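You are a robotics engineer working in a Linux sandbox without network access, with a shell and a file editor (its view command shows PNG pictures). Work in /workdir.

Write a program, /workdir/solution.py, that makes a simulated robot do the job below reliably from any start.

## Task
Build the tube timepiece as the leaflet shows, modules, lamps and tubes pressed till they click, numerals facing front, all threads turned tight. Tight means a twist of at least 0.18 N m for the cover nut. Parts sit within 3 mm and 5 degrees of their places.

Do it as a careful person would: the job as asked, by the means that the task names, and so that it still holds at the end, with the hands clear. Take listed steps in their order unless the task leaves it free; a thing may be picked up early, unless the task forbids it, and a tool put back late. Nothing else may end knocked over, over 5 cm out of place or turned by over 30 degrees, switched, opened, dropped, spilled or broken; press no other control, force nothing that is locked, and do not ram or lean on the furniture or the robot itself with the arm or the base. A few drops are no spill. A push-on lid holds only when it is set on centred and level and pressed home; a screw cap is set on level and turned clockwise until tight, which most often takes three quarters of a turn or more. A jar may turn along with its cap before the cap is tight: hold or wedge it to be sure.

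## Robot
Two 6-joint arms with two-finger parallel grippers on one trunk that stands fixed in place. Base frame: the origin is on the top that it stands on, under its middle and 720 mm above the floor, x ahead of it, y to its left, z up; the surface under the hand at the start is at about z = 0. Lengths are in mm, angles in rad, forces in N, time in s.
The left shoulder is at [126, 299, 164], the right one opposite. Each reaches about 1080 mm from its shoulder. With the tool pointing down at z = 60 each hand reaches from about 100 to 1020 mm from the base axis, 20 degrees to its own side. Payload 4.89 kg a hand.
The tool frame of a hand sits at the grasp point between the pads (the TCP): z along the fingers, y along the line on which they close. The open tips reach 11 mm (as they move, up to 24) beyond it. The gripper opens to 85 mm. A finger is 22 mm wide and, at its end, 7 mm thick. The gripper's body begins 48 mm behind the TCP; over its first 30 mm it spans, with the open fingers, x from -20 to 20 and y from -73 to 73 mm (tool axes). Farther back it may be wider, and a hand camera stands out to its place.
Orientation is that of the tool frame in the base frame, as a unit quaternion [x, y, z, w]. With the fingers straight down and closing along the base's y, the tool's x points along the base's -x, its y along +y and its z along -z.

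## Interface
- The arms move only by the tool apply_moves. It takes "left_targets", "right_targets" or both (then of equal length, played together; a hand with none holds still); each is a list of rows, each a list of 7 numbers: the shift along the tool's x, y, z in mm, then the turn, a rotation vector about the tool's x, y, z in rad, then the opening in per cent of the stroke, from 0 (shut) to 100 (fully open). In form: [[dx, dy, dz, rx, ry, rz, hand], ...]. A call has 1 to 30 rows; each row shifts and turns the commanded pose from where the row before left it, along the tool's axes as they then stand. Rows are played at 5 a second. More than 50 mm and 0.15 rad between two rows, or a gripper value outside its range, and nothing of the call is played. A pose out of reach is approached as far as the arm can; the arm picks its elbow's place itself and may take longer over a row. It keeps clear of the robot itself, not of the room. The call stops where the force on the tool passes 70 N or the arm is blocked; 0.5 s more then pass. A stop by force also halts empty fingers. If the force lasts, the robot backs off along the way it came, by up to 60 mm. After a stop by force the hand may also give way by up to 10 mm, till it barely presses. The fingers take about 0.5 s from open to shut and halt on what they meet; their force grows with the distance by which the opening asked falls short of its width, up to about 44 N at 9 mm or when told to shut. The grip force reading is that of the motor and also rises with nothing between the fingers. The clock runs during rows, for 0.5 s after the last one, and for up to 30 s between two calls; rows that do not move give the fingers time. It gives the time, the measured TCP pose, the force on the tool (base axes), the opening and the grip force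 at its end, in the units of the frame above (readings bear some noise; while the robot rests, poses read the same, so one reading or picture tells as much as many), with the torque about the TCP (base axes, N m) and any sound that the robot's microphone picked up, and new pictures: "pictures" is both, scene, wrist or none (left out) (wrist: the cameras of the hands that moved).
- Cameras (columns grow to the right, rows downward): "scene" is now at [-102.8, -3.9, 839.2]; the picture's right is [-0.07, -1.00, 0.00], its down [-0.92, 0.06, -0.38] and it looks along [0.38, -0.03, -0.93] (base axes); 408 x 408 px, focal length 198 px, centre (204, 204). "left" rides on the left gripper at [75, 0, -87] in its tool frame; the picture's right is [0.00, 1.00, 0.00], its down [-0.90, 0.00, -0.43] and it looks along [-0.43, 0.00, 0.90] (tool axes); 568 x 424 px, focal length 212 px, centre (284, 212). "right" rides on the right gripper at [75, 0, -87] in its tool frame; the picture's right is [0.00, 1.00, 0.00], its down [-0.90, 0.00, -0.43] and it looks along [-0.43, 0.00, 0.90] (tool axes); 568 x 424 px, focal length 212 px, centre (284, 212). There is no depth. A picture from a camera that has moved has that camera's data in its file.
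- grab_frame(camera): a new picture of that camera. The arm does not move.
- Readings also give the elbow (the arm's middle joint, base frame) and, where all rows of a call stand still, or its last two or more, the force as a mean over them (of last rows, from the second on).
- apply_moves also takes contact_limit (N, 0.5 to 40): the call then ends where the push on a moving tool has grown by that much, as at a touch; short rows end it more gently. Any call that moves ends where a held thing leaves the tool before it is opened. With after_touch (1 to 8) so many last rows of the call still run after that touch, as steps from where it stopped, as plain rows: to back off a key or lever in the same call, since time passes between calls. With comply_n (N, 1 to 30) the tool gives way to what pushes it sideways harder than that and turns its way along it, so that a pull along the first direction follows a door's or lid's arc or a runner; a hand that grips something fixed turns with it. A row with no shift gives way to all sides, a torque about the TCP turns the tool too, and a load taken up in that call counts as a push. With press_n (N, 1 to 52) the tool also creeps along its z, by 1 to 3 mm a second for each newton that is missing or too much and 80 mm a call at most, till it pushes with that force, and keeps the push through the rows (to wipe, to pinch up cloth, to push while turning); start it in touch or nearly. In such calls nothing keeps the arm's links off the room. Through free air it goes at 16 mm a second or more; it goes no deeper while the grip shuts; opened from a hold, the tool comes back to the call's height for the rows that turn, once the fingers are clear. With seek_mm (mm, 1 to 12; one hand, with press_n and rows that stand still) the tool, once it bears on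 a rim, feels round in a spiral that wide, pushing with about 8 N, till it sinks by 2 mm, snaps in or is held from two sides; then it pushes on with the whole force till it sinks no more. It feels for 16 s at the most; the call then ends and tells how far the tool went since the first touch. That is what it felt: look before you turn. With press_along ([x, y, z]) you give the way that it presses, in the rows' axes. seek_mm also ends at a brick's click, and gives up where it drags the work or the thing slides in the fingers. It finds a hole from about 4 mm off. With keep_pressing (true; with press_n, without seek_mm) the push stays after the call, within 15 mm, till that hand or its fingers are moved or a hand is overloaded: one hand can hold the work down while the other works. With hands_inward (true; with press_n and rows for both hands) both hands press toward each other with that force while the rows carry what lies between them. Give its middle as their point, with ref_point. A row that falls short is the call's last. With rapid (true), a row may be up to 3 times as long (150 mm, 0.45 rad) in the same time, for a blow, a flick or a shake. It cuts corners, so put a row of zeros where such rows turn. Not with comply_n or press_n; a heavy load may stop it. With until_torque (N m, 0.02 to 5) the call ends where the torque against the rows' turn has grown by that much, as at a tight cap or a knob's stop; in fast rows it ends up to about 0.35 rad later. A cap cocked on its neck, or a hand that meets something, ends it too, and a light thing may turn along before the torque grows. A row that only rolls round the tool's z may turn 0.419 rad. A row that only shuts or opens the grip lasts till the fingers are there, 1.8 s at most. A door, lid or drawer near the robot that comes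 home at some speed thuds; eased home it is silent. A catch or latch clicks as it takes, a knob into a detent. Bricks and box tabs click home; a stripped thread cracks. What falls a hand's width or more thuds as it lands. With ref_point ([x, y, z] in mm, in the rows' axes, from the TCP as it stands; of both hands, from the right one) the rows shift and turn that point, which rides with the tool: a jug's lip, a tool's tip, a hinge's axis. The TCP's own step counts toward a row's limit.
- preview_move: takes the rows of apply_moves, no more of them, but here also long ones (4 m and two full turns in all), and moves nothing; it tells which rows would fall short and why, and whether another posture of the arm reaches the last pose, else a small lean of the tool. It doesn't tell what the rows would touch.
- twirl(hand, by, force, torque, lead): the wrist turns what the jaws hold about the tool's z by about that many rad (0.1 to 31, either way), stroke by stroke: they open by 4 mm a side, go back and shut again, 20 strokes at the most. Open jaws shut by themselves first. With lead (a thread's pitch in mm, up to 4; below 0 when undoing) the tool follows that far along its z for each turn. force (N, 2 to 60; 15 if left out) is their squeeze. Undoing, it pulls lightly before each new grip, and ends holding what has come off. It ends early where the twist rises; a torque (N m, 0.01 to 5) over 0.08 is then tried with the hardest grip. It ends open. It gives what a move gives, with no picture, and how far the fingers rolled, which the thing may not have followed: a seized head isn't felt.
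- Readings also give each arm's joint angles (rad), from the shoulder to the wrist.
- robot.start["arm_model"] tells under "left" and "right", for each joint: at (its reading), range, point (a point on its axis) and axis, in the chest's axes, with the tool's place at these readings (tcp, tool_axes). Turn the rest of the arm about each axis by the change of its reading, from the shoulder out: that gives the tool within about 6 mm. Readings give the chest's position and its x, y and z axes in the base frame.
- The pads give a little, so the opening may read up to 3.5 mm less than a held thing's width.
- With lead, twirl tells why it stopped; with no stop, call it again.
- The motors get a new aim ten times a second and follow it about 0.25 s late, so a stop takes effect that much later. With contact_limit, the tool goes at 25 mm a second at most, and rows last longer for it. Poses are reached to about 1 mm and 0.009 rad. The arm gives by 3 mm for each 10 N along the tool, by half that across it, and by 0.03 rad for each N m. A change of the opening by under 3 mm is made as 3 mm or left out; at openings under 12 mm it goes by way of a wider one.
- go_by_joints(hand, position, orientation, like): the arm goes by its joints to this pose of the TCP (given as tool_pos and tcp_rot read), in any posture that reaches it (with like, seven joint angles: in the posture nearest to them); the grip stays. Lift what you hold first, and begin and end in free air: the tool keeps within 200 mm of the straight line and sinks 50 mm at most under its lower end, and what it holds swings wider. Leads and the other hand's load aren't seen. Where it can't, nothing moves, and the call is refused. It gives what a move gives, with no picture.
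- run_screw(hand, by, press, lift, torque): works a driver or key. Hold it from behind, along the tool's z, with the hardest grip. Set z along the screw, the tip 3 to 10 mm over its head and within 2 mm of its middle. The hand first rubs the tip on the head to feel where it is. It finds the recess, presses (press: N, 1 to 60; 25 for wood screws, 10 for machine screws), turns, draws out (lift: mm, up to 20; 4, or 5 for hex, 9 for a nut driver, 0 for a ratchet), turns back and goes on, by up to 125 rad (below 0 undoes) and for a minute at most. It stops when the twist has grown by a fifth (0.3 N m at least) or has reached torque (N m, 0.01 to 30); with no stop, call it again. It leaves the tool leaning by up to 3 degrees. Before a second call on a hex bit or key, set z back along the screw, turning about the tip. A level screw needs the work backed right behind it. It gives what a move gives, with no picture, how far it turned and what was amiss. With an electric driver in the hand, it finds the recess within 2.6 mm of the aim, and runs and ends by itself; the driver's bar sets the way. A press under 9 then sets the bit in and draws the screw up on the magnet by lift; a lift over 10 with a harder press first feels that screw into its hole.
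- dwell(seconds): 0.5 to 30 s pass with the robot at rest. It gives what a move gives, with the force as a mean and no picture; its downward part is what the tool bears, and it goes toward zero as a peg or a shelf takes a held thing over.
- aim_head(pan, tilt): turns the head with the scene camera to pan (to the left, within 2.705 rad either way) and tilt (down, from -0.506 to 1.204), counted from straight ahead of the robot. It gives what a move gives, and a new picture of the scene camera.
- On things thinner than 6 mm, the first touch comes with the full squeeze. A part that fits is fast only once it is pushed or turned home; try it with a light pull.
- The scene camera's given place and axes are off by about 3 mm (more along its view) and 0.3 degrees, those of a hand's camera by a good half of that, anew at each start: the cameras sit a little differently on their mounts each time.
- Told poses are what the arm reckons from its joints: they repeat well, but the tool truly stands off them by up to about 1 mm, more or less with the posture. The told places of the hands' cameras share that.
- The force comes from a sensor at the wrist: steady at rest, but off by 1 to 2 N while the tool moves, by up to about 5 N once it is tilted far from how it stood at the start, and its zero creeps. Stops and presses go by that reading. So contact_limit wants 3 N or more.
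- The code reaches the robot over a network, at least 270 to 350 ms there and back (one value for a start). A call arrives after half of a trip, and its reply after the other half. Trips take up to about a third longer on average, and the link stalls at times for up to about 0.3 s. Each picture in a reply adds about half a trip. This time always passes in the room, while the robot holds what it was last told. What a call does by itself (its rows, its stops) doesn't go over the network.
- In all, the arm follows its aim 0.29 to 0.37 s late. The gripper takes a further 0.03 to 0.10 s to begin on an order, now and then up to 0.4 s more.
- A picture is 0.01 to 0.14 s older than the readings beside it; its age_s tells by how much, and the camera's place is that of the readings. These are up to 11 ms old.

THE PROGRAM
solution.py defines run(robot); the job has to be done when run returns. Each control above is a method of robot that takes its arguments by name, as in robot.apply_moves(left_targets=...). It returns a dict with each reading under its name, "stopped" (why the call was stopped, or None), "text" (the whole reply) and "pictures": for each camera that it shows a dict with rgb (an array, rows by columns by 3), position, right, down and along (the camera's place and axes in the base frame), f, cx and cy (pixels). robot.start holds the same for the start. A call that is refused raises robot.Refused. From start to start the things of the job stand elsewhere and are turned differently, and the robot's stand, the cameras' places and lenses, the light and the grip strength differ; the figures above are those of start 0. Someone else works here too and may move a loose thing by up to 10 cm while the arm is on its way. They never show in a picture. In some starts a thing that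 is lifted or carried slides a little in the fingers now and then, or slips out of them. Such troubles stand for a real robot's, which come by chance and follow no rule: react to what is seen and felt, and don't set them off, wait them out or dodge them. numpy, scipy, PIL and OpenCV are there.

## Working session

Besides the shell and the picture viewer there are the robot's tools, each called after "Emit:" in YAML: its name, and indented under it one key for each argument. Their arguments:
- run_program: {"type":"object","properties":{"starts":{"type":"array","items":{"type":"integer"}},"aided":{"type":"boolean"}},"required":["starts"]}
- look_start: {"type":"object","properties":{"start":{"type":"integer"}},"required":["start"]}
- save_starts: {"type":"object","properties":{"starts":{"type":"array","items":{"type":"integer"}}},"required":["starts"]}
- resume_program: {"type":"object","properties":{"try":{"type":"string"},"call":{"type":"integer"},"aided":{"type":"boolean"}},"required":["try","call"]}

Start 0 reads:
time_s: 0.0
left_tool_pos: [440.0, 474.8, 335.0]
left_tcp_rot: [0.0, 1.0, 0.0, -0.001]
left_ft_force: [-0.1, 0.2, 0.2]
left_torque: [-0.02, -0.01, -0.01]
left_finger_gap: 85.1
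left_gripper_force: 0.0
left_joint angles: [-0.499, -0.316, 0.0, 1.862, 1.546, 1.571, -0.501]
left_elbow: [-51.9, 351.0, 567.9]
right_tool_pos: [467.7, 82.7, 264.7]
right_tcp_rot: [0.0, 1.0, 0.0, 0.0]
right_ft_force: [0.0, -0.1, -0.2]
right_torque: [0.0, 0.0, 0.0]
right_finger_gap: 85.1
right_gripper_force: 0.1
right_joint angles: [0.681, 0.349, 0.0, 1.367, 1.716, 1.571, 0.681]
right_elbow: [168.1, -323.0, 563.0]
chest position: [-0.1, 0.0, 163.9]
chest axes: [[1.0, 0.0, 0.0], [0.0, 1.0, 0.0], [0.0, 0.0, 1.0]]
head pan, tilt: [-0.07, 1.182]
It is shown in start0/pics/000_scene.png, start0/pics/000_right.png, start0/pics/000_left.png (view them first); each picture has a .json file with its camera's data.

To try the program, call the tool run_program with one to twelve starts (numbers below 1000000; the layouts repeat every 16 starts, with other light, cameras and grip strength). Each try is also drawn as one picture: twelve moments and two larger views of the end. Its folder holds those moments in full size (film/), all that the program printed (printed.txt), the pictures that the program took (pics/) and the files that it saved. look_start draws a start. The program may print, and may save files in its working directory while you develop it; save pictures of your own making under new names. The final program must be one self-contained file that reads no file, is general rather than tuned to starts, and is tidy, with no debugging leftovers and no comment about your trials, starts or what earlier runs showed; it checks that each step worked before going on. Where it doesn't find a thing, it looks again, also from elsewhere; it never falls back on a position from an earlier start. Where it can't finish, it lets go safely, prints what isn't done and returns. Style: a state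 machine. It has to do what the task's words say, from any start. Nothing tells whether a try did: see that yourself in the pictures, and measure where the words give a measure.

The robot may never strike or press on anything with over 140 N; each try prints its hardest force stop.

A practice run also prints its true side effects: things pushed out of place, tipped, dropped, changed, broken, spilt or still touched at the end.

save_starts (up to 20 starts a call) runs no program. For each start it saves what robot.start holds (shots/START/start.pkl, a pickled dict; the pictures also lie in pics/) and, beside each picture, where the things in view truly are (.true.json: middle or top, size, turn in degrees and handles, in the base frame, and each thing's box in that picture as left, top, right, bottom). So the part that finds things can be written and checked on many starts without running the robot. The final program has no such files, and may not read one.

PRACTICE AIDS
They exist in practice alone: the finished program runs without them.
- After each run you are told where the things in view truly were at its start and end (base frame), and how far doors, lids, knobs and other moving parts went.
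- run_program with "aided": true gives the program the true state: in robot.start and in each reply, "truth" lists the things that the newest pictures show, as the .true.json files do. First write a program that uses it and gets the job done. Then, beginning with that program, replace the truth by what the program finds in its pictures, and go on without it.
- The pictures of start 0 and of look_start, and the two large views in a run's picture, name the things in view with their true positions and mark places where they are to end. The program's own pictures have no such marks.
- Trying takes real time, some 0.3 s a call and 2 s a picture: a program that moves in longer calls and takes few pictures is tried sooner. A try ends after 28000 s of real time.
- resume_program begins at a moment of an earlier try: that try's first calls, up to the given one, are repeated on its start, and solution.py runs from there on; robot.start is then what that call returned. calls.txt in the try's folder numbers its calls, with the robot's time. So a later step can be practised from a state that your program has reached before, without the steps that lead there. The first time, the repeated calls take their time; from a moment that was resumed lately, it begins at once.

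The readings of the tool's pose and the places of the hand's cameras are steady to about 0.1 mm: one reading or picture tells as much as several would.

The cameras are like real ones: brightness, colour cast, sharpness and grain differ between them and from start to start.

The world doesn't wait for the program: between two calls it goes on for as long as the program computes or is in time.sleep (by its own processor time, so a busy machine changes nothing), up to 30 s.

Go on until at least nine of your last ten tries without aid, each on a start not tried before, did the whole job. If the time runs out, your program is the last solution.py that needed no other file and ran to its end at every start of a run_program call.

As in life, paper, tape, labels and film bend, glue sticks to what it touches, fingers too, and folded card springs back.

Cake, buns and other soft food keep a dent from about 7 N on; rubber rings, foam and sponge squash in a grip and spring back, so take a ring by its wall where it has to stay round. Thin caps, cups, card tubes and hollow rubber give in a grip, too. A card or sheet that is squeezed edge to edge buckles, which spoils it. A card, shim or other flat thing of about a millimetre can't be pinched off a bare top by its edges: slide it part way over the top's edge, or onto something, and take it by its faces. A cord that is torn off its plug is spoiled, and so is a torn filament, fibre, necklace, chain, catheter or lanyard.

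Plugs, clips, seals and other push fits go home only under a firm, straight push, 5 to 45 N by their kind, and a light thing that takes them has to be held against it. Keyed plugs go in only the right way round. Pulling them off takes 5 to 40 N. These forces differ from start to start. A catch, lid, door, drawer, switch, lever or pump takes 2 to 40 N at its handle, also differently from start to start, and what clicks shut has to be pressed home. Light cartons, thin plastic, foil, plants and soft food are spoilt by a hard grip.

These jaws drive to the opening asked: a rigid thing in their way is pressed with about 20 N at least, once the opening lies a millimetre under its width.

```bash
cd /workdir; ls -laR . | head -50; cat start0/pics/*.json; nproc; free -g; python3 -V
```

```text
.:
total 16
drwxr-xr-x  4 agent agent 4096 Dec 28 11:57 .
drwxr-xr-x 22 root  root  4096 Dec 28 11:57 ..
drwxr-xr-x  2 agent agent 4096 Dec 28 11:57 pics
drwxr-xr-x  3 agent agent 4096 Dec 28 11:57 start0

./pics:
total 8
drwxr-xr-x 2 agent agent 4096 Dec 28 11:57 .
drwxr-xr-x 4 agent agent 4096 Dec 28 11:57 ..

./start0:
total 12
drwxr-xr-x 3 agent agent 4096 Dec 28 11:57 .
drwxr-xr-x 4 agent agent 4096 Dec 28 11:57 ..
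drwxr-xr-x 2 agent agent 4096 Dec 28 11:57 pics

./start0/pics:
total 936
drwxr-xr-x 2 agent agent   4096 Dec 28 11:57 .
drwxr-xr-x 3 agent agent   4096 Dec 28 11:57 ..
-rw-r--r-- 1 agent agent    191 Jan  1  1970 000_left.json
-rw-r--r-- 1 agent agent 372723 Jan  1  1970 000_left.png
-rw-r--r-- 1 agent agent    191 Jan  1  1970 000_right.json
-rw-r--r-- 1 agent agent 343825 Jan  1  1970 000_right.png
-rw-r--r-- 1 agent agent    192 Jan  1  1970 000_scene.json
-rw-r--r-- 1 agent agent 219915 Jan  1  1970 000_scene.png
{"position": [365.0, 475.4, 422.4], "right": [-0.0014, 1.0, -0.0005], "down": [0.9033, 0.0015, 0.429], "along": [0.429, 0.0001, -0.9033], "f": 212.1, "cx": 284.0, "cy": 212.0, "age_s": 0.053}{"position": [393.2, 82.9, 352.1], "right": [-0.0019, 1.0, 0.0008], "down": [0.9028, 0.0014, 0.4302], "along": [0.4302, 0.0016, -0.9028], "f": 212.1, "cx": 284.0, "cy": 212.0, "age_s": 0.041}{"position": [-102.8, -3.9, 839.2], "right": [-0.0692, -0.9976, 0.0], "down": [-0.9228, 0.064, -0.38], "along": [0.3791, -0.0263, -0.925], "f": 198.5, "cx": 204.0, "cy": 204.0, "age_s": 0.023}2
               total        used        free      shared  buff/cache   available
Mem:               3           0           3           0           0           3
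Swap:              0           0           0
Python 3.13.15
```

View /workdir/start0/pics/000_scene.png

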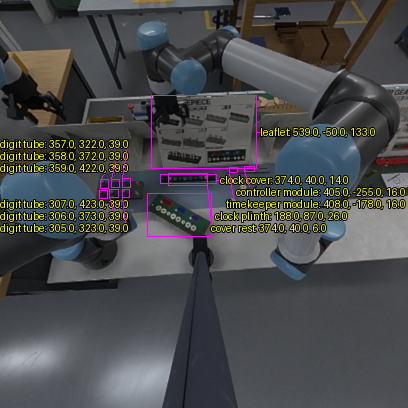

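View /workdir/start0/pics/000_right.png

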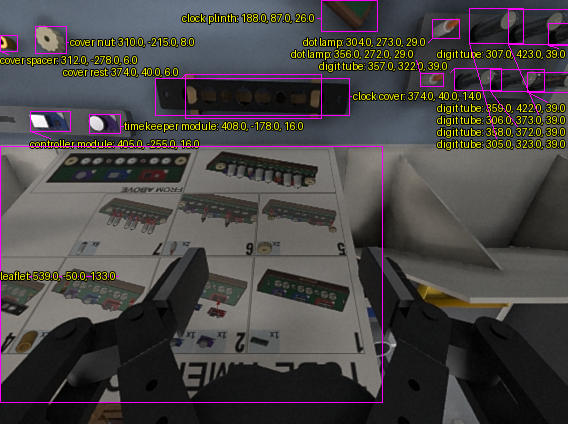

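View /workdir/start0/pics/000_left.png

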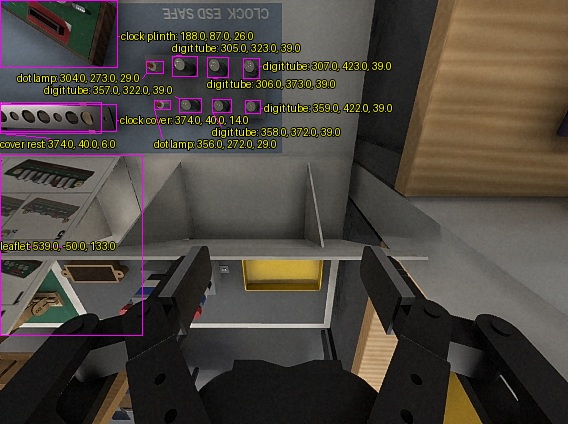

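Emit:
save_starts:
  starts: [0,1,2,3,4,5,6,7,8,9,10,11,12,13,14,15]

```text
shots/0: start.pkl, pics/000_scene.true.json, pics/000_right.true.json, pics/000_left.true.json
shots/1: start.pkl, pics/000_scene.true.json, pics/000_right.true.json, pics/000_left.true.json
shots/2: start.pkl, pics/000_scene.true.json, pics/000_right.true.json, pics/000_left.true.json
shots/3: start.pkl, pics/000_scene.true.json, pics/000_right.true.json, pics/000_left.true.json
shots/4: start.pkl, pics/000_scene.true.json, pics/000_right.true.json, pics/000_left.true.json
shots/5: start.pkl, pics/000_scene.true.json, pics/000_right.true.json, pics/000_left.true.json
shots/6: start.pkl, pics/000_scene.true.json, pics/000_right.true.json, pics/000_left.true.json
shots/7: start.pkl, pics/000_scene.true.json, pics/000_right.true.json, pics/000_left.true.json
shots/8: start.pkl, pics/000_scene.true.json, pics/000_right.true.json, pics/000_left.true.json
shots/9: start.pkl, pics/000_scene.true.json, pics/000_right.true.json, pics/000_left.true.json
shots/10: start.pkl, pics/000_scene.true.json, pics/000_right.true.json, pics/000_left.true.json
shots/11: start.pkl, pics/000_scene.true.json, pics/000_right.true.json, pics/000_left.true.json
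shots/12: start.pkl, pics/000_scene.true.json, pics/000_right.true.json, pics/000_left.true.json
shots/13: start.pkl, pics/000_scene.true.json, pics/000_right.true.json, pics/000_left.true.json
shots/14: start.pkl, pics/000_scene.true.json, pics/000_right.true.json, pics/000_left.true.json
shots/15: start.pkl, pics/000_scene.true.json, pics/000_right.true.json, pics/000_left.true.json
```

Emit:
look_start:
  start: 1

```text
time_s: 0.0
left_tool_pos: [574.7, 534.9, 263.9]
left_tcp_rot: [0.0, 1.0, 0.0, 0.0]
left_ft_force: [-0.1, -0.1, -0.4]
left_torque: [0.01, -0.02, 0.0]
left_finger_gap: 85.2
left_gripper_force: 0.0
left_joint angles: [-0.476, 0.063, 0.0, 1.721, 1.784, 1.571, -0.476]
left_elbow: [87.0, 425.9, 588.0]
right_tool_pos: [554.0, -89.3, 316.1]
right_tcp_rot: [0.0, 1.0, 0.0, 0.001]
right_ft_force: [0.2, -0.1, 0.0]
right_torque: [0.01, 0.03, 0.0]
right_finger_gap: 85.2
right_gripper_force: 0.0
right_joint angles: [0.361, 0.208, 0.0, 1.419, 1.628, 1.571, 0.363]
right_elbow: [139.1, -382.1, 579.9]
chest position: [-0.0, -0.1, 164.1]
chest axes: [[1.0, 0.0, 0.0], [0.0, 1.0, 0.0], [0.0, 0.0, 1.0]]
head pan, tilt: [-0.162, 1.122]
pictures: runs/002_start1/pics/000_scene.png, runs/002_start1/pics/000_right.png, runs/002_start1/pics/000_left.png
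```

```bash
cd /workdir; ls -R shots/0 runs; for c in scene right left; do echo $c; cat shots/0/pics/000_$c.true.json; echo; done; python3 -c "
import pickle
s=pickle.load(open('shots/0/start.pkl','rb'))
for k,v in s.items():
    if k=='pictures':
        for c,p in v.items(): print(c,{a:(b if a!='rgb' else b.shape) for a,b in p.items()})
    else: print(k,repr(v))
"
```

```text
runs:
002_start1

runs/002_start1:
pics

runs/002_start1/pics:
000_left.json
000_left.png
000_right.json
000_right.png
000_scene.json
000_scene.png

shots/0:
pics
start.pkl

shots/0/pics:
000_left.json
000_left.png
000_left.true.json
000_right.json
000_right.png
000_right.true.json
000_scene.json
000_scene.png
000_scene.true.json
scene
{"time_s": 0.0, "things": [{"name": "clock plinth", "centre": [188.0, 87.0, 26.0], "size": [272.0, 90.0, 52.0], "yaw": -124.0, "tilt": 0, "foot_top_z": [0.0, 52.0], "box": [147, 193, 211, 236]}, {"name": "cover spacer", "centre": [312.0, -278.0, 6.0], "size": [13.0, 13.0, 12.0], "yaw": 169.0, "tilt": 0, "foot_top_z": [0.0, 12.0]}, {"name": "clock cover", "centre": [374.0, 40.0, 14.0], "size": [262.0, 38.0, 4.0], "yaw": -92.0, "tilt": 0, "foot_top_z": [12.0, 16.0], "box": [160, 174, 216, 183]}, {"name": "controller module", "centre": [405.0, -255.0, 16.0], "size": [44.0, 24.0, 17.0], "yaw": -92.0, "tilt": 0, "foot_top_z": [7.0, 24.0], "box": [244, 166, 254, 171]}, {"name": "timekeeper module", "centre": [408.0, -178.0, 16.0], "size": [36.0, 24.0, 17.0], "yaw": -92.0, "tilt": 0, "foot_top_z": [7.0, 24.0], "box": [229, 167, 237, 172]}, {"name": "cover nut", "centre": [310.0, -215.0, 8.0], "size": [26.0, 26.0, 15.0], "yaw": 75.0, "tilt": 0, "foot_top_z": [0.0, 15.0]}, {"name": "digit tube", "centre": [307.0, 423.0, 39.0], "size": [19.0, 19.0, 64.0], "yaw": -91.0, "tilt":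 0, "foot_top_z": [7.0, 71.0], "box": [99, 190, 107, 198]}, {"name": "digit tube", "centre": [359.0, 422.0, 39.0], "size": [19.0, 19.0, 64.0], "yaw": -56.0, "tilt": 0, "foot_top_z": [7.0, 71.0], "box": [100, 179, 108, 188]}, {"name": "digit tube", "centre": [306.0, 373.0, 39.0], "size": [19.0, 19.0, 64.0], "yaw": -111.0, "tilt": 0, "foot_top_z": [7.0, 71.0], "box": [109, 189, 118, 197]}, {"name": "digit tube", "centre": [358.0, 372.0, 39.0], "size": [19.0, 19.0, 64.0], "yaw": -81.0, "tilt": 0, "foot_top_z": [7.0, 71.0], "box": [111, 179, 119, 187]}, {"name": "digit tube", "centre": [305.0, 323.0, 39.0], "size": [19.0, 19.0, 64.0], "yaw": -131.0, "tilt": 0, "foot_top_z": [7.0, 71.0], "box": [122, 189, 129, 197]}, {"name": "digit tube", "centre": [357.0, 322.0, 39.0], "size": [19.0, 19.0, 64.0], "yaw": -76.0, "tilt": 0, "foot_top_z": [7.0, 71.0], "box": [122, 178, 130, 187]}, {"name": "dot lamp", "centre": [304.0, 273.0, 29.0], "size": [12.0, 12.0, 43.0], "yaw": -91.0, "tilt": 0, "foot_top_z": [7.0, 50.0]}, {"name": "dot lamp", "centre": [356.0, 272.0, 29.0], "size": [12.0, 12.0, 43.0], "yaw": -91.0, "tilt": 0, "foot_top_z": [7.0, 50.0]}, {"name": "leaflet", "centre": [539.0, -50.0, 133.0], "size": [420.0, 193.0, 265.0], "yaw": -90.0, "tilt": 0, "foot_top_z": [0.0, 265.0], "box": [151, 95, 256, 168]}, {"name": "cover rest", "centre": [374.0, 40.0, 6.0], "size": [184.0, 50.0, 12.0], "yaw": -92.0, "tilt": 0, "foot_top_z": [0.0, 12.0], "box": [168, 173, 207, 185]}]}
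right
{"time_s": 0.0, "things": [{"name": "clock plinth", "centre": [188.0, 87.0, 26.0], "size": [272.0, 90.0, 52.0], "yaw": -124.0, "tilt": 0, "foot_top_z": [0.0, 52.0], "box": [321, 0, 377, 31]}, {"name": "cover spacer", "centre": [312.0, -278.0, 6.0], "size": [13.0, 13.0, 12.0], "yaw": 169.0, "tilt": 0, "foot_top_z": [0.0, 12.0], "box": [0, 35, 17, 51]}, {"name": "clock cover", "centre": [374.0, 40.0, 14.0], "size": [262.0, 38.0, 4.0], "yaw": -92.0, "tilt": 0, "foot_top_z": [12.0, 16.0], "box": [155, 78, 349, 115]}, {"name": "controller module", "centre": [405.0, -255.0, 16.0], "size": [44.0, 24.0, 17.0], "yaw": -92.0, "tilt": 0, "foot_top_z": [7.0, 24.0], "box": [30, 111, 70, 131]}, {"name": "timekeeper module", "centre": [408.0, -178.0, 16.0], "size": [36.0, 24.0, 17.0], "yaw": -92.0, "tilt": 0, "foot_top_z": [7.0, 24.0], "box": [89, 114, 120, 133]}, {"name": "cover nut", "centre": [310.0, -215.0, 8.0], "size": [26.0, 26.0, 15.0], "yaw": 75.0, "tilt": 0, "foot_top_z": [0.0, 15.0], "box": [35, 26, 66, 53]}, {"name": "digit tube", "centre": [307.0, 423.0, 39.0], "size": [19.0, 19.0, 64.0], "yaw": -91.0, "tilt": 0, "foot_top_z": [7.0, 71.0], "box": [548, 23, 568, 45]}, {"name": "digit tube", "centre": [359.0, 422.0, 39.0], "size": [19.0, 19.0, 64.0], "yaw": -56.0, "tilt": 0, "foot_top_z": [7.0, 71.0], "box": [527, 72, 568, 92]}, {"name": "digit tube", "centre": [306.0, 373.0, 39.0], "size": [19.0, 19.0, 64.0], "yaw": -111.0, "tilt": 0, "foot_top_z": [7.0, 71.0], "box": [508, 9, 568, 44]}, {"name": "digit tube", "centre": [358.0, 372.0, 39.0], "size": [19.0, 19.0, 64.0], "yaw": -81.0, "tilt": 0, "foot_top_z": [7.0, 71.0], "box": [490, 69, 544, 91]}, {"name": "digit tube", "centre": [305.0, 323.0, 39.0], "size": [19.0, 19.0, 64.0], "yaw": -131.0, "tilt": 0, "foot_top_z":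 [7.0, 71.0], "box": [469, 8, 523, 43]}, {"name": "digit tube", "centre": [357.0, 322.0, 39.0], "size": [19.0, 19.0, 64.0], "yaw": -76.0, "tilt": 0, "foot_top_z": [7.0, 71.0], "box": [454, 68, 501, 90]}, {"name": "dot lamp", "centre": [304.0, 273.0, 29.0], "size": [12.0, 12.0, 43.0], "yaw": -91.0, "tilt": 0, "foot_top_z": [7.0, 50.0], "box": [432, 19, 459, 38]}, {"name": "dot lamp", "centre": [356.0, 272.0, 29.0], "size": [12.0, 12.0, 43.0], "yaw": -91.0, "tilt": 0, "foot_top_z": [7.0, 50.0], "box": [420, 73, 443, 86]}, {"name": "leaflet", "centre": [539.0, -50.0, 133.0], "size": [420.0, 193.0, 265.0], "yaw": -90.0, "tilt": 0, "foot_top_z": [0.0, 265.0], "box": [0, 146, 382, 402]}, {"name": "cover rest", "centre": [374.0, 40.0, 6.0], "size": [184.0, 50.0, 12.0], "yaw": -92.0, "tilt": 0, "foot_top_z": [0.0, 12.0], "box": [185, 74, 321, 118]}]}
left
{"time_s": 0.0, "things": [{"name": "clock plinth", "centre": [188.0, 87.0, 26.0], "size": [272.0, 90.0, 52.0], "yaw": -124.0, "tilt": 0, "foot_top_z": [0.0, 52.0], "box": [0, 0, 117, 67]}, {"name": "cover spacer", "centre": [312.0, -278.0, 6.0], "size": [13.0, 13.0, 12.0], "yaw": 169.0, "tilt": 0, "foot_top_z": [0.0, 12.0]}, {"name": "clock cover", "centre": [374.0, 40.0, 14.0], "size": [262.0, 38.0, 4.0], "yaw": -92.0, "tilt": 0, "foot_top_z": [12.0, 16.0], "box": [0, 104, 116, 131]}, {"name": "controller module", "centre": [405.0, -255.0, 16.0], "size": [44.0, 24.0, 17.0], "yaw": -92.0, "tilt": 0, "foot_top_z": [7.0, 24.0]}, {"name": "timekeeper module", "centre": [408.0, -178.0, 16.0], "size": [36.0, 24.0, 17.0], "yaw": -92.0, "tilt": 0, "foot_top_z": [7.0, 24.0]}, {"name": "cover nut", "centre": [310.0, -215.0, 8.0], "size": [26.0, 26.0, 15.0], "yaw": 75.0, "tilt": 0, "foot_top_z": [0.0, 15.0]}, {"name": "digit tube", "centre":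 [307.0, 423.0, 39.0], "size": [19.0, 19.0, 64.0], "yaw": -91.0, "tilt": 0, "foot_top_z": [7.0, 71.0], "box": [243, 58, 259, 78]}, {"name": "digit tube", "centre": [359.0, 422.0, 39.0], "size": [19.0, 19.0, 64.0], "yaw": -56.0, "tilt": 0, "foot_top_z": [7.0, 71.0], "box": [245, 100, 260, 113]}, {"name": "digit tube", "centre": [306.0, 373.0, 39.0], "size": [19.0, 19.0, 64.0], "yaw": -111.0, "tilt": 0, "foot_top_z": [7.0, 71.0], "box": [207, 57, 228, 77]}, {"name": "digit tube", "centre": [358.0, 372.0, 39.0], "size": [19.0, 19.0, 64.0], "yaw": -81.0, "tilt": 0, "foot_top_z": [7.0, 71.0], "box": [212, 99, 231, 112]}, {"name": "digit tube", "centre": [305.0, 323.0, 39.0], "size": [19.0, 19.0, 64.0], "yaw": -131.0, "tilt": 0, "foot_top_z": [7.0, 71.0], "box": [172, 56, 197, 76]}, {"name": "digit tube", "centre": [357.0, 322.0, 39.0], "size": [19.0, 19.0, 64.0], "yaw": -76.0, "tilt": 0, "foot_top_z": [7.0, 71.0], "box": [179, 98, 201, 112]}, {"name": "dot lamp", "centre": [304.0, 273.0, 29.0], "size": [12.0, 12.0, 43.0], "yaw": -91.0, "tilt": 0, "foot_top_z": [7.0, 50.0], "box": [146, 61, 163, 73]}, {"name": "dot lamp", "centre": [356.0, 272.0, 29.0], "size": [12.0, 12.0, 43.0], "yaw": -91.0, "tilt": 0, "foot_top_z": [7.0, 50.0], "box": [154, 100, 170, 109]}, {"name": "leaflet", "centre": [539.0, -50.0, 133.0], "size": [420.0, 193.0, 265.0], "yaw": -90.0, "tilt": 0, "foot_top_z": [0.0, 265.0], "box": [0, 155, 142, 335]}, {"name": "cover rest", "centre": [374.0, 40.0, 6.0], "size": [184.0, 50.0, 12.0], "yaw": -92.0, "tilt": 0, "foot_top_z": [0.0, 12.0], "box": [0, 102, 101, 133]}]}
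stopped None
text 'time_s: 0.0\nleft_tool_pos: [440.0, 474.8, 335.0]\nleft_tcp_rot: [0.0, 1.0, 0.0, -0.001]\nleft_ft_force: [-0.1, 0.2, 0.2]\nleft_torque: [-0.02, -0.01, -0.01]\nleft_finger_gap: 85.1\nleft_gripper_force: 0.0\nleft_joint angles: [-0.499, -0.316, 0.0, 1.862, 1.546, 1.571, -0.501]\nleft_elbow: [-51.9, 351.0, 567.9]\nright_tool_pos: [467.7, 82.7, 264.7]\nright_tcp_rot: [0.0, 1.0, 0.0, 0.0]\nright_ft_force: [0.0, -0.1, -0.2]\nright_torque: [0.0, 0.0, 0.0]\nright_finger_gap: 85.1\nright_gripper_force: 0.1\nright_joint angles: [0.681, 0.349, 0.0, 1.367, 1.716, 1.571, 0.681]\nright_elbow: [168.1, -323.0, 563.0]\nchest position: [-0.1, 0.0, 163.9]\nchest axes: [[1.0, 0.0, 0.0], [0.0, 1.0, 0.0], [0.0, 0.0, 1.0]]\nhead pan, tilt: [-0.07, 1.182]'
time_s 0.0
left_tool_pos [440.0, 474.8, 335.0]
left_tcp_rot [0.0, 1.0, 0.0, -0.001]
left_ft_force [-0.1, 0.2, 0.2]
left_torque [-0.02, -0.01, -0.01]
left_finger_gap 85.1
left_gripper_force 0.0
left_joint angles [-0.499, -0.316, 0.0, 1.862, 1.546, 1.571, -0.501]
left_elbow [-51.9, 351.0, 567.9]
right_tool_pos [467.7, 82.7, 264.7]
right_tcp_rot [0.0, 1.0, 0.0, 0.0]
right_ft_force [0.0, -0.1, -0.2]
right_torque [0.0, 0.0, 0.0]
right_finger_gap 85.1
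right_gripper_force 0.1
right_joint angles [0.681, 0.349, 0.0, 1.367, 1.716, 1.571, 0.681]
right_elbow [168.1, -323.0, 563.0]
chest position [-0.1, 0.0, 163.9]
chest axes [[1.0, 0.0, 0.0], [0.0, 1.0, 0.0], [0.0, 0.0, 1.0]]
head pan, tilt [-0.07, 1.182]
scene {'position': array([-102.8,   -3.9,  839.2]), 'right': array([-0.0692, -0.9976,  0.    ]), 'down': array([-0.9228,  0.064 , -0.38  ]), 'along': array([ 0.3791, -0.0263, -0.925 ]), 'f': 198.5, 'cx': 204.0, 'cy': 204.0, 'age_s': 0.023, 'rgb': (408, 408, 3)}
right {'position': array([393.2,  82.9, 352.1]), 'right': array([-1.9e-03,  1.0e+00,  8.0e-04]), 'down': array([0.9028, 0.0014, 0.4302]), 'along': array([ 0.4302,  0.0016, -0.9028]), 'f': 212.1, 'cx': 284.0, 'cy': 212.0, 'age_s': 0.041, 'rgb': (424, 568, 3)}
left {'position': array([365. , 475.4, 422.4]), 'right': array([-1.4e-03,  1.0e+00, -5.0e-04]), 'down': array([0.9033, 0.0015, 0.429 ]), 'along': array([ 4.290e-01,  1.000e-04, -9.033e-01]), 'f': 212.1, 'cx': 284.0, 'cy': 212.0, 'age_s': 0.053, 'rgb': (424, 568, 3)}
arm_model {'left': {'at': [-0.49951, -0.31556, 0.00017, 1.86296, 1.54619, 1.5708, -0.50004], 'range': [[-2.96706, 2.96706], [-1.65806, 1.95477], [0.0, 0.0], [0.03491, 2.86234], [-1.15192, 4.76475], [-2.96706, 2.96706], [-3.05433, 3.05433]], 'point': [[60.0, 420.0, 0.0], [126.1, 298.9, 0.0], [126.1, 298.9, 0.0], [-52.4, 350.7, 404.1], [291.6, 538.4, 413.2], [352.4, 426.9, 413.2], [440.1, 474.8, 313.1]], 'axis': [[0.0, 0.0, -1.0], [-0.4791, 0.8778, 0.0], [0.0, 0.0, 0.0], [-0.4791, 0.8778, 0.0], [0.4791, -0.8778, 0.0], [0.8778, 0.4791, -0.0012], [0.001, 0.0005, 1.0]], 'slides': [False, False, False, False, False, False, False], 'tcp': [440.0, 474.7, 171.1], 'tool_axes': [[-1.0, 0.0005, 0.001], [0.0005, 1.0, -0.0005], [-0.001, -0.0005, -1.0]]}, 'right':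 {'at': [0.68068, 0.34854, 0.0, 1.36712, 1.71618, 1.57062, 0.68068], 'range': [[-2.96706, 2.96706], [-1.65806, 1.95477], [0.0, 0.0], [0.03491, 2.86234], [-1.15192, 4.76475], [-2.96706, 2.96706], [-3.05433, 3.05433]], 'point': [[60.0, -420.0, 0.0], [-26.8, -312.8, 0.0], [-26.8, -312.8, 0.0], [168.4, -323.2, 399.5], [469.9, -79.1, 342.9], [389.9, 19.6, 342.9], [467.7, 82.6, 242.9]], 'axis': [[0.0, 0.0, 1.0], [-0.6293, 0.7771, 0.0], [0.0, 0.0, 0.0], [-0.6293, 0.7771, 0.0], [0.6293, -0.7771, 0.0], [-0.7771, -0.6293, -0.0005], [0.0003, 0.0004, -1.0]], 'slides': [False, False, False, False, False, False, False], 'tcp': [467.7, 82.6, 100.9], 'tool_axes': [[-1.0, 0.0001, -0.0003], [0.0001, 1.0, 0.0004], [0.0003, 0.0004, -1.0]]}}
```

View /workdir/runs/002_start1/pics/000_right.png

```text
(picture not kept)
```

View /workdir/runs/002_start1/pics/000_scene.png

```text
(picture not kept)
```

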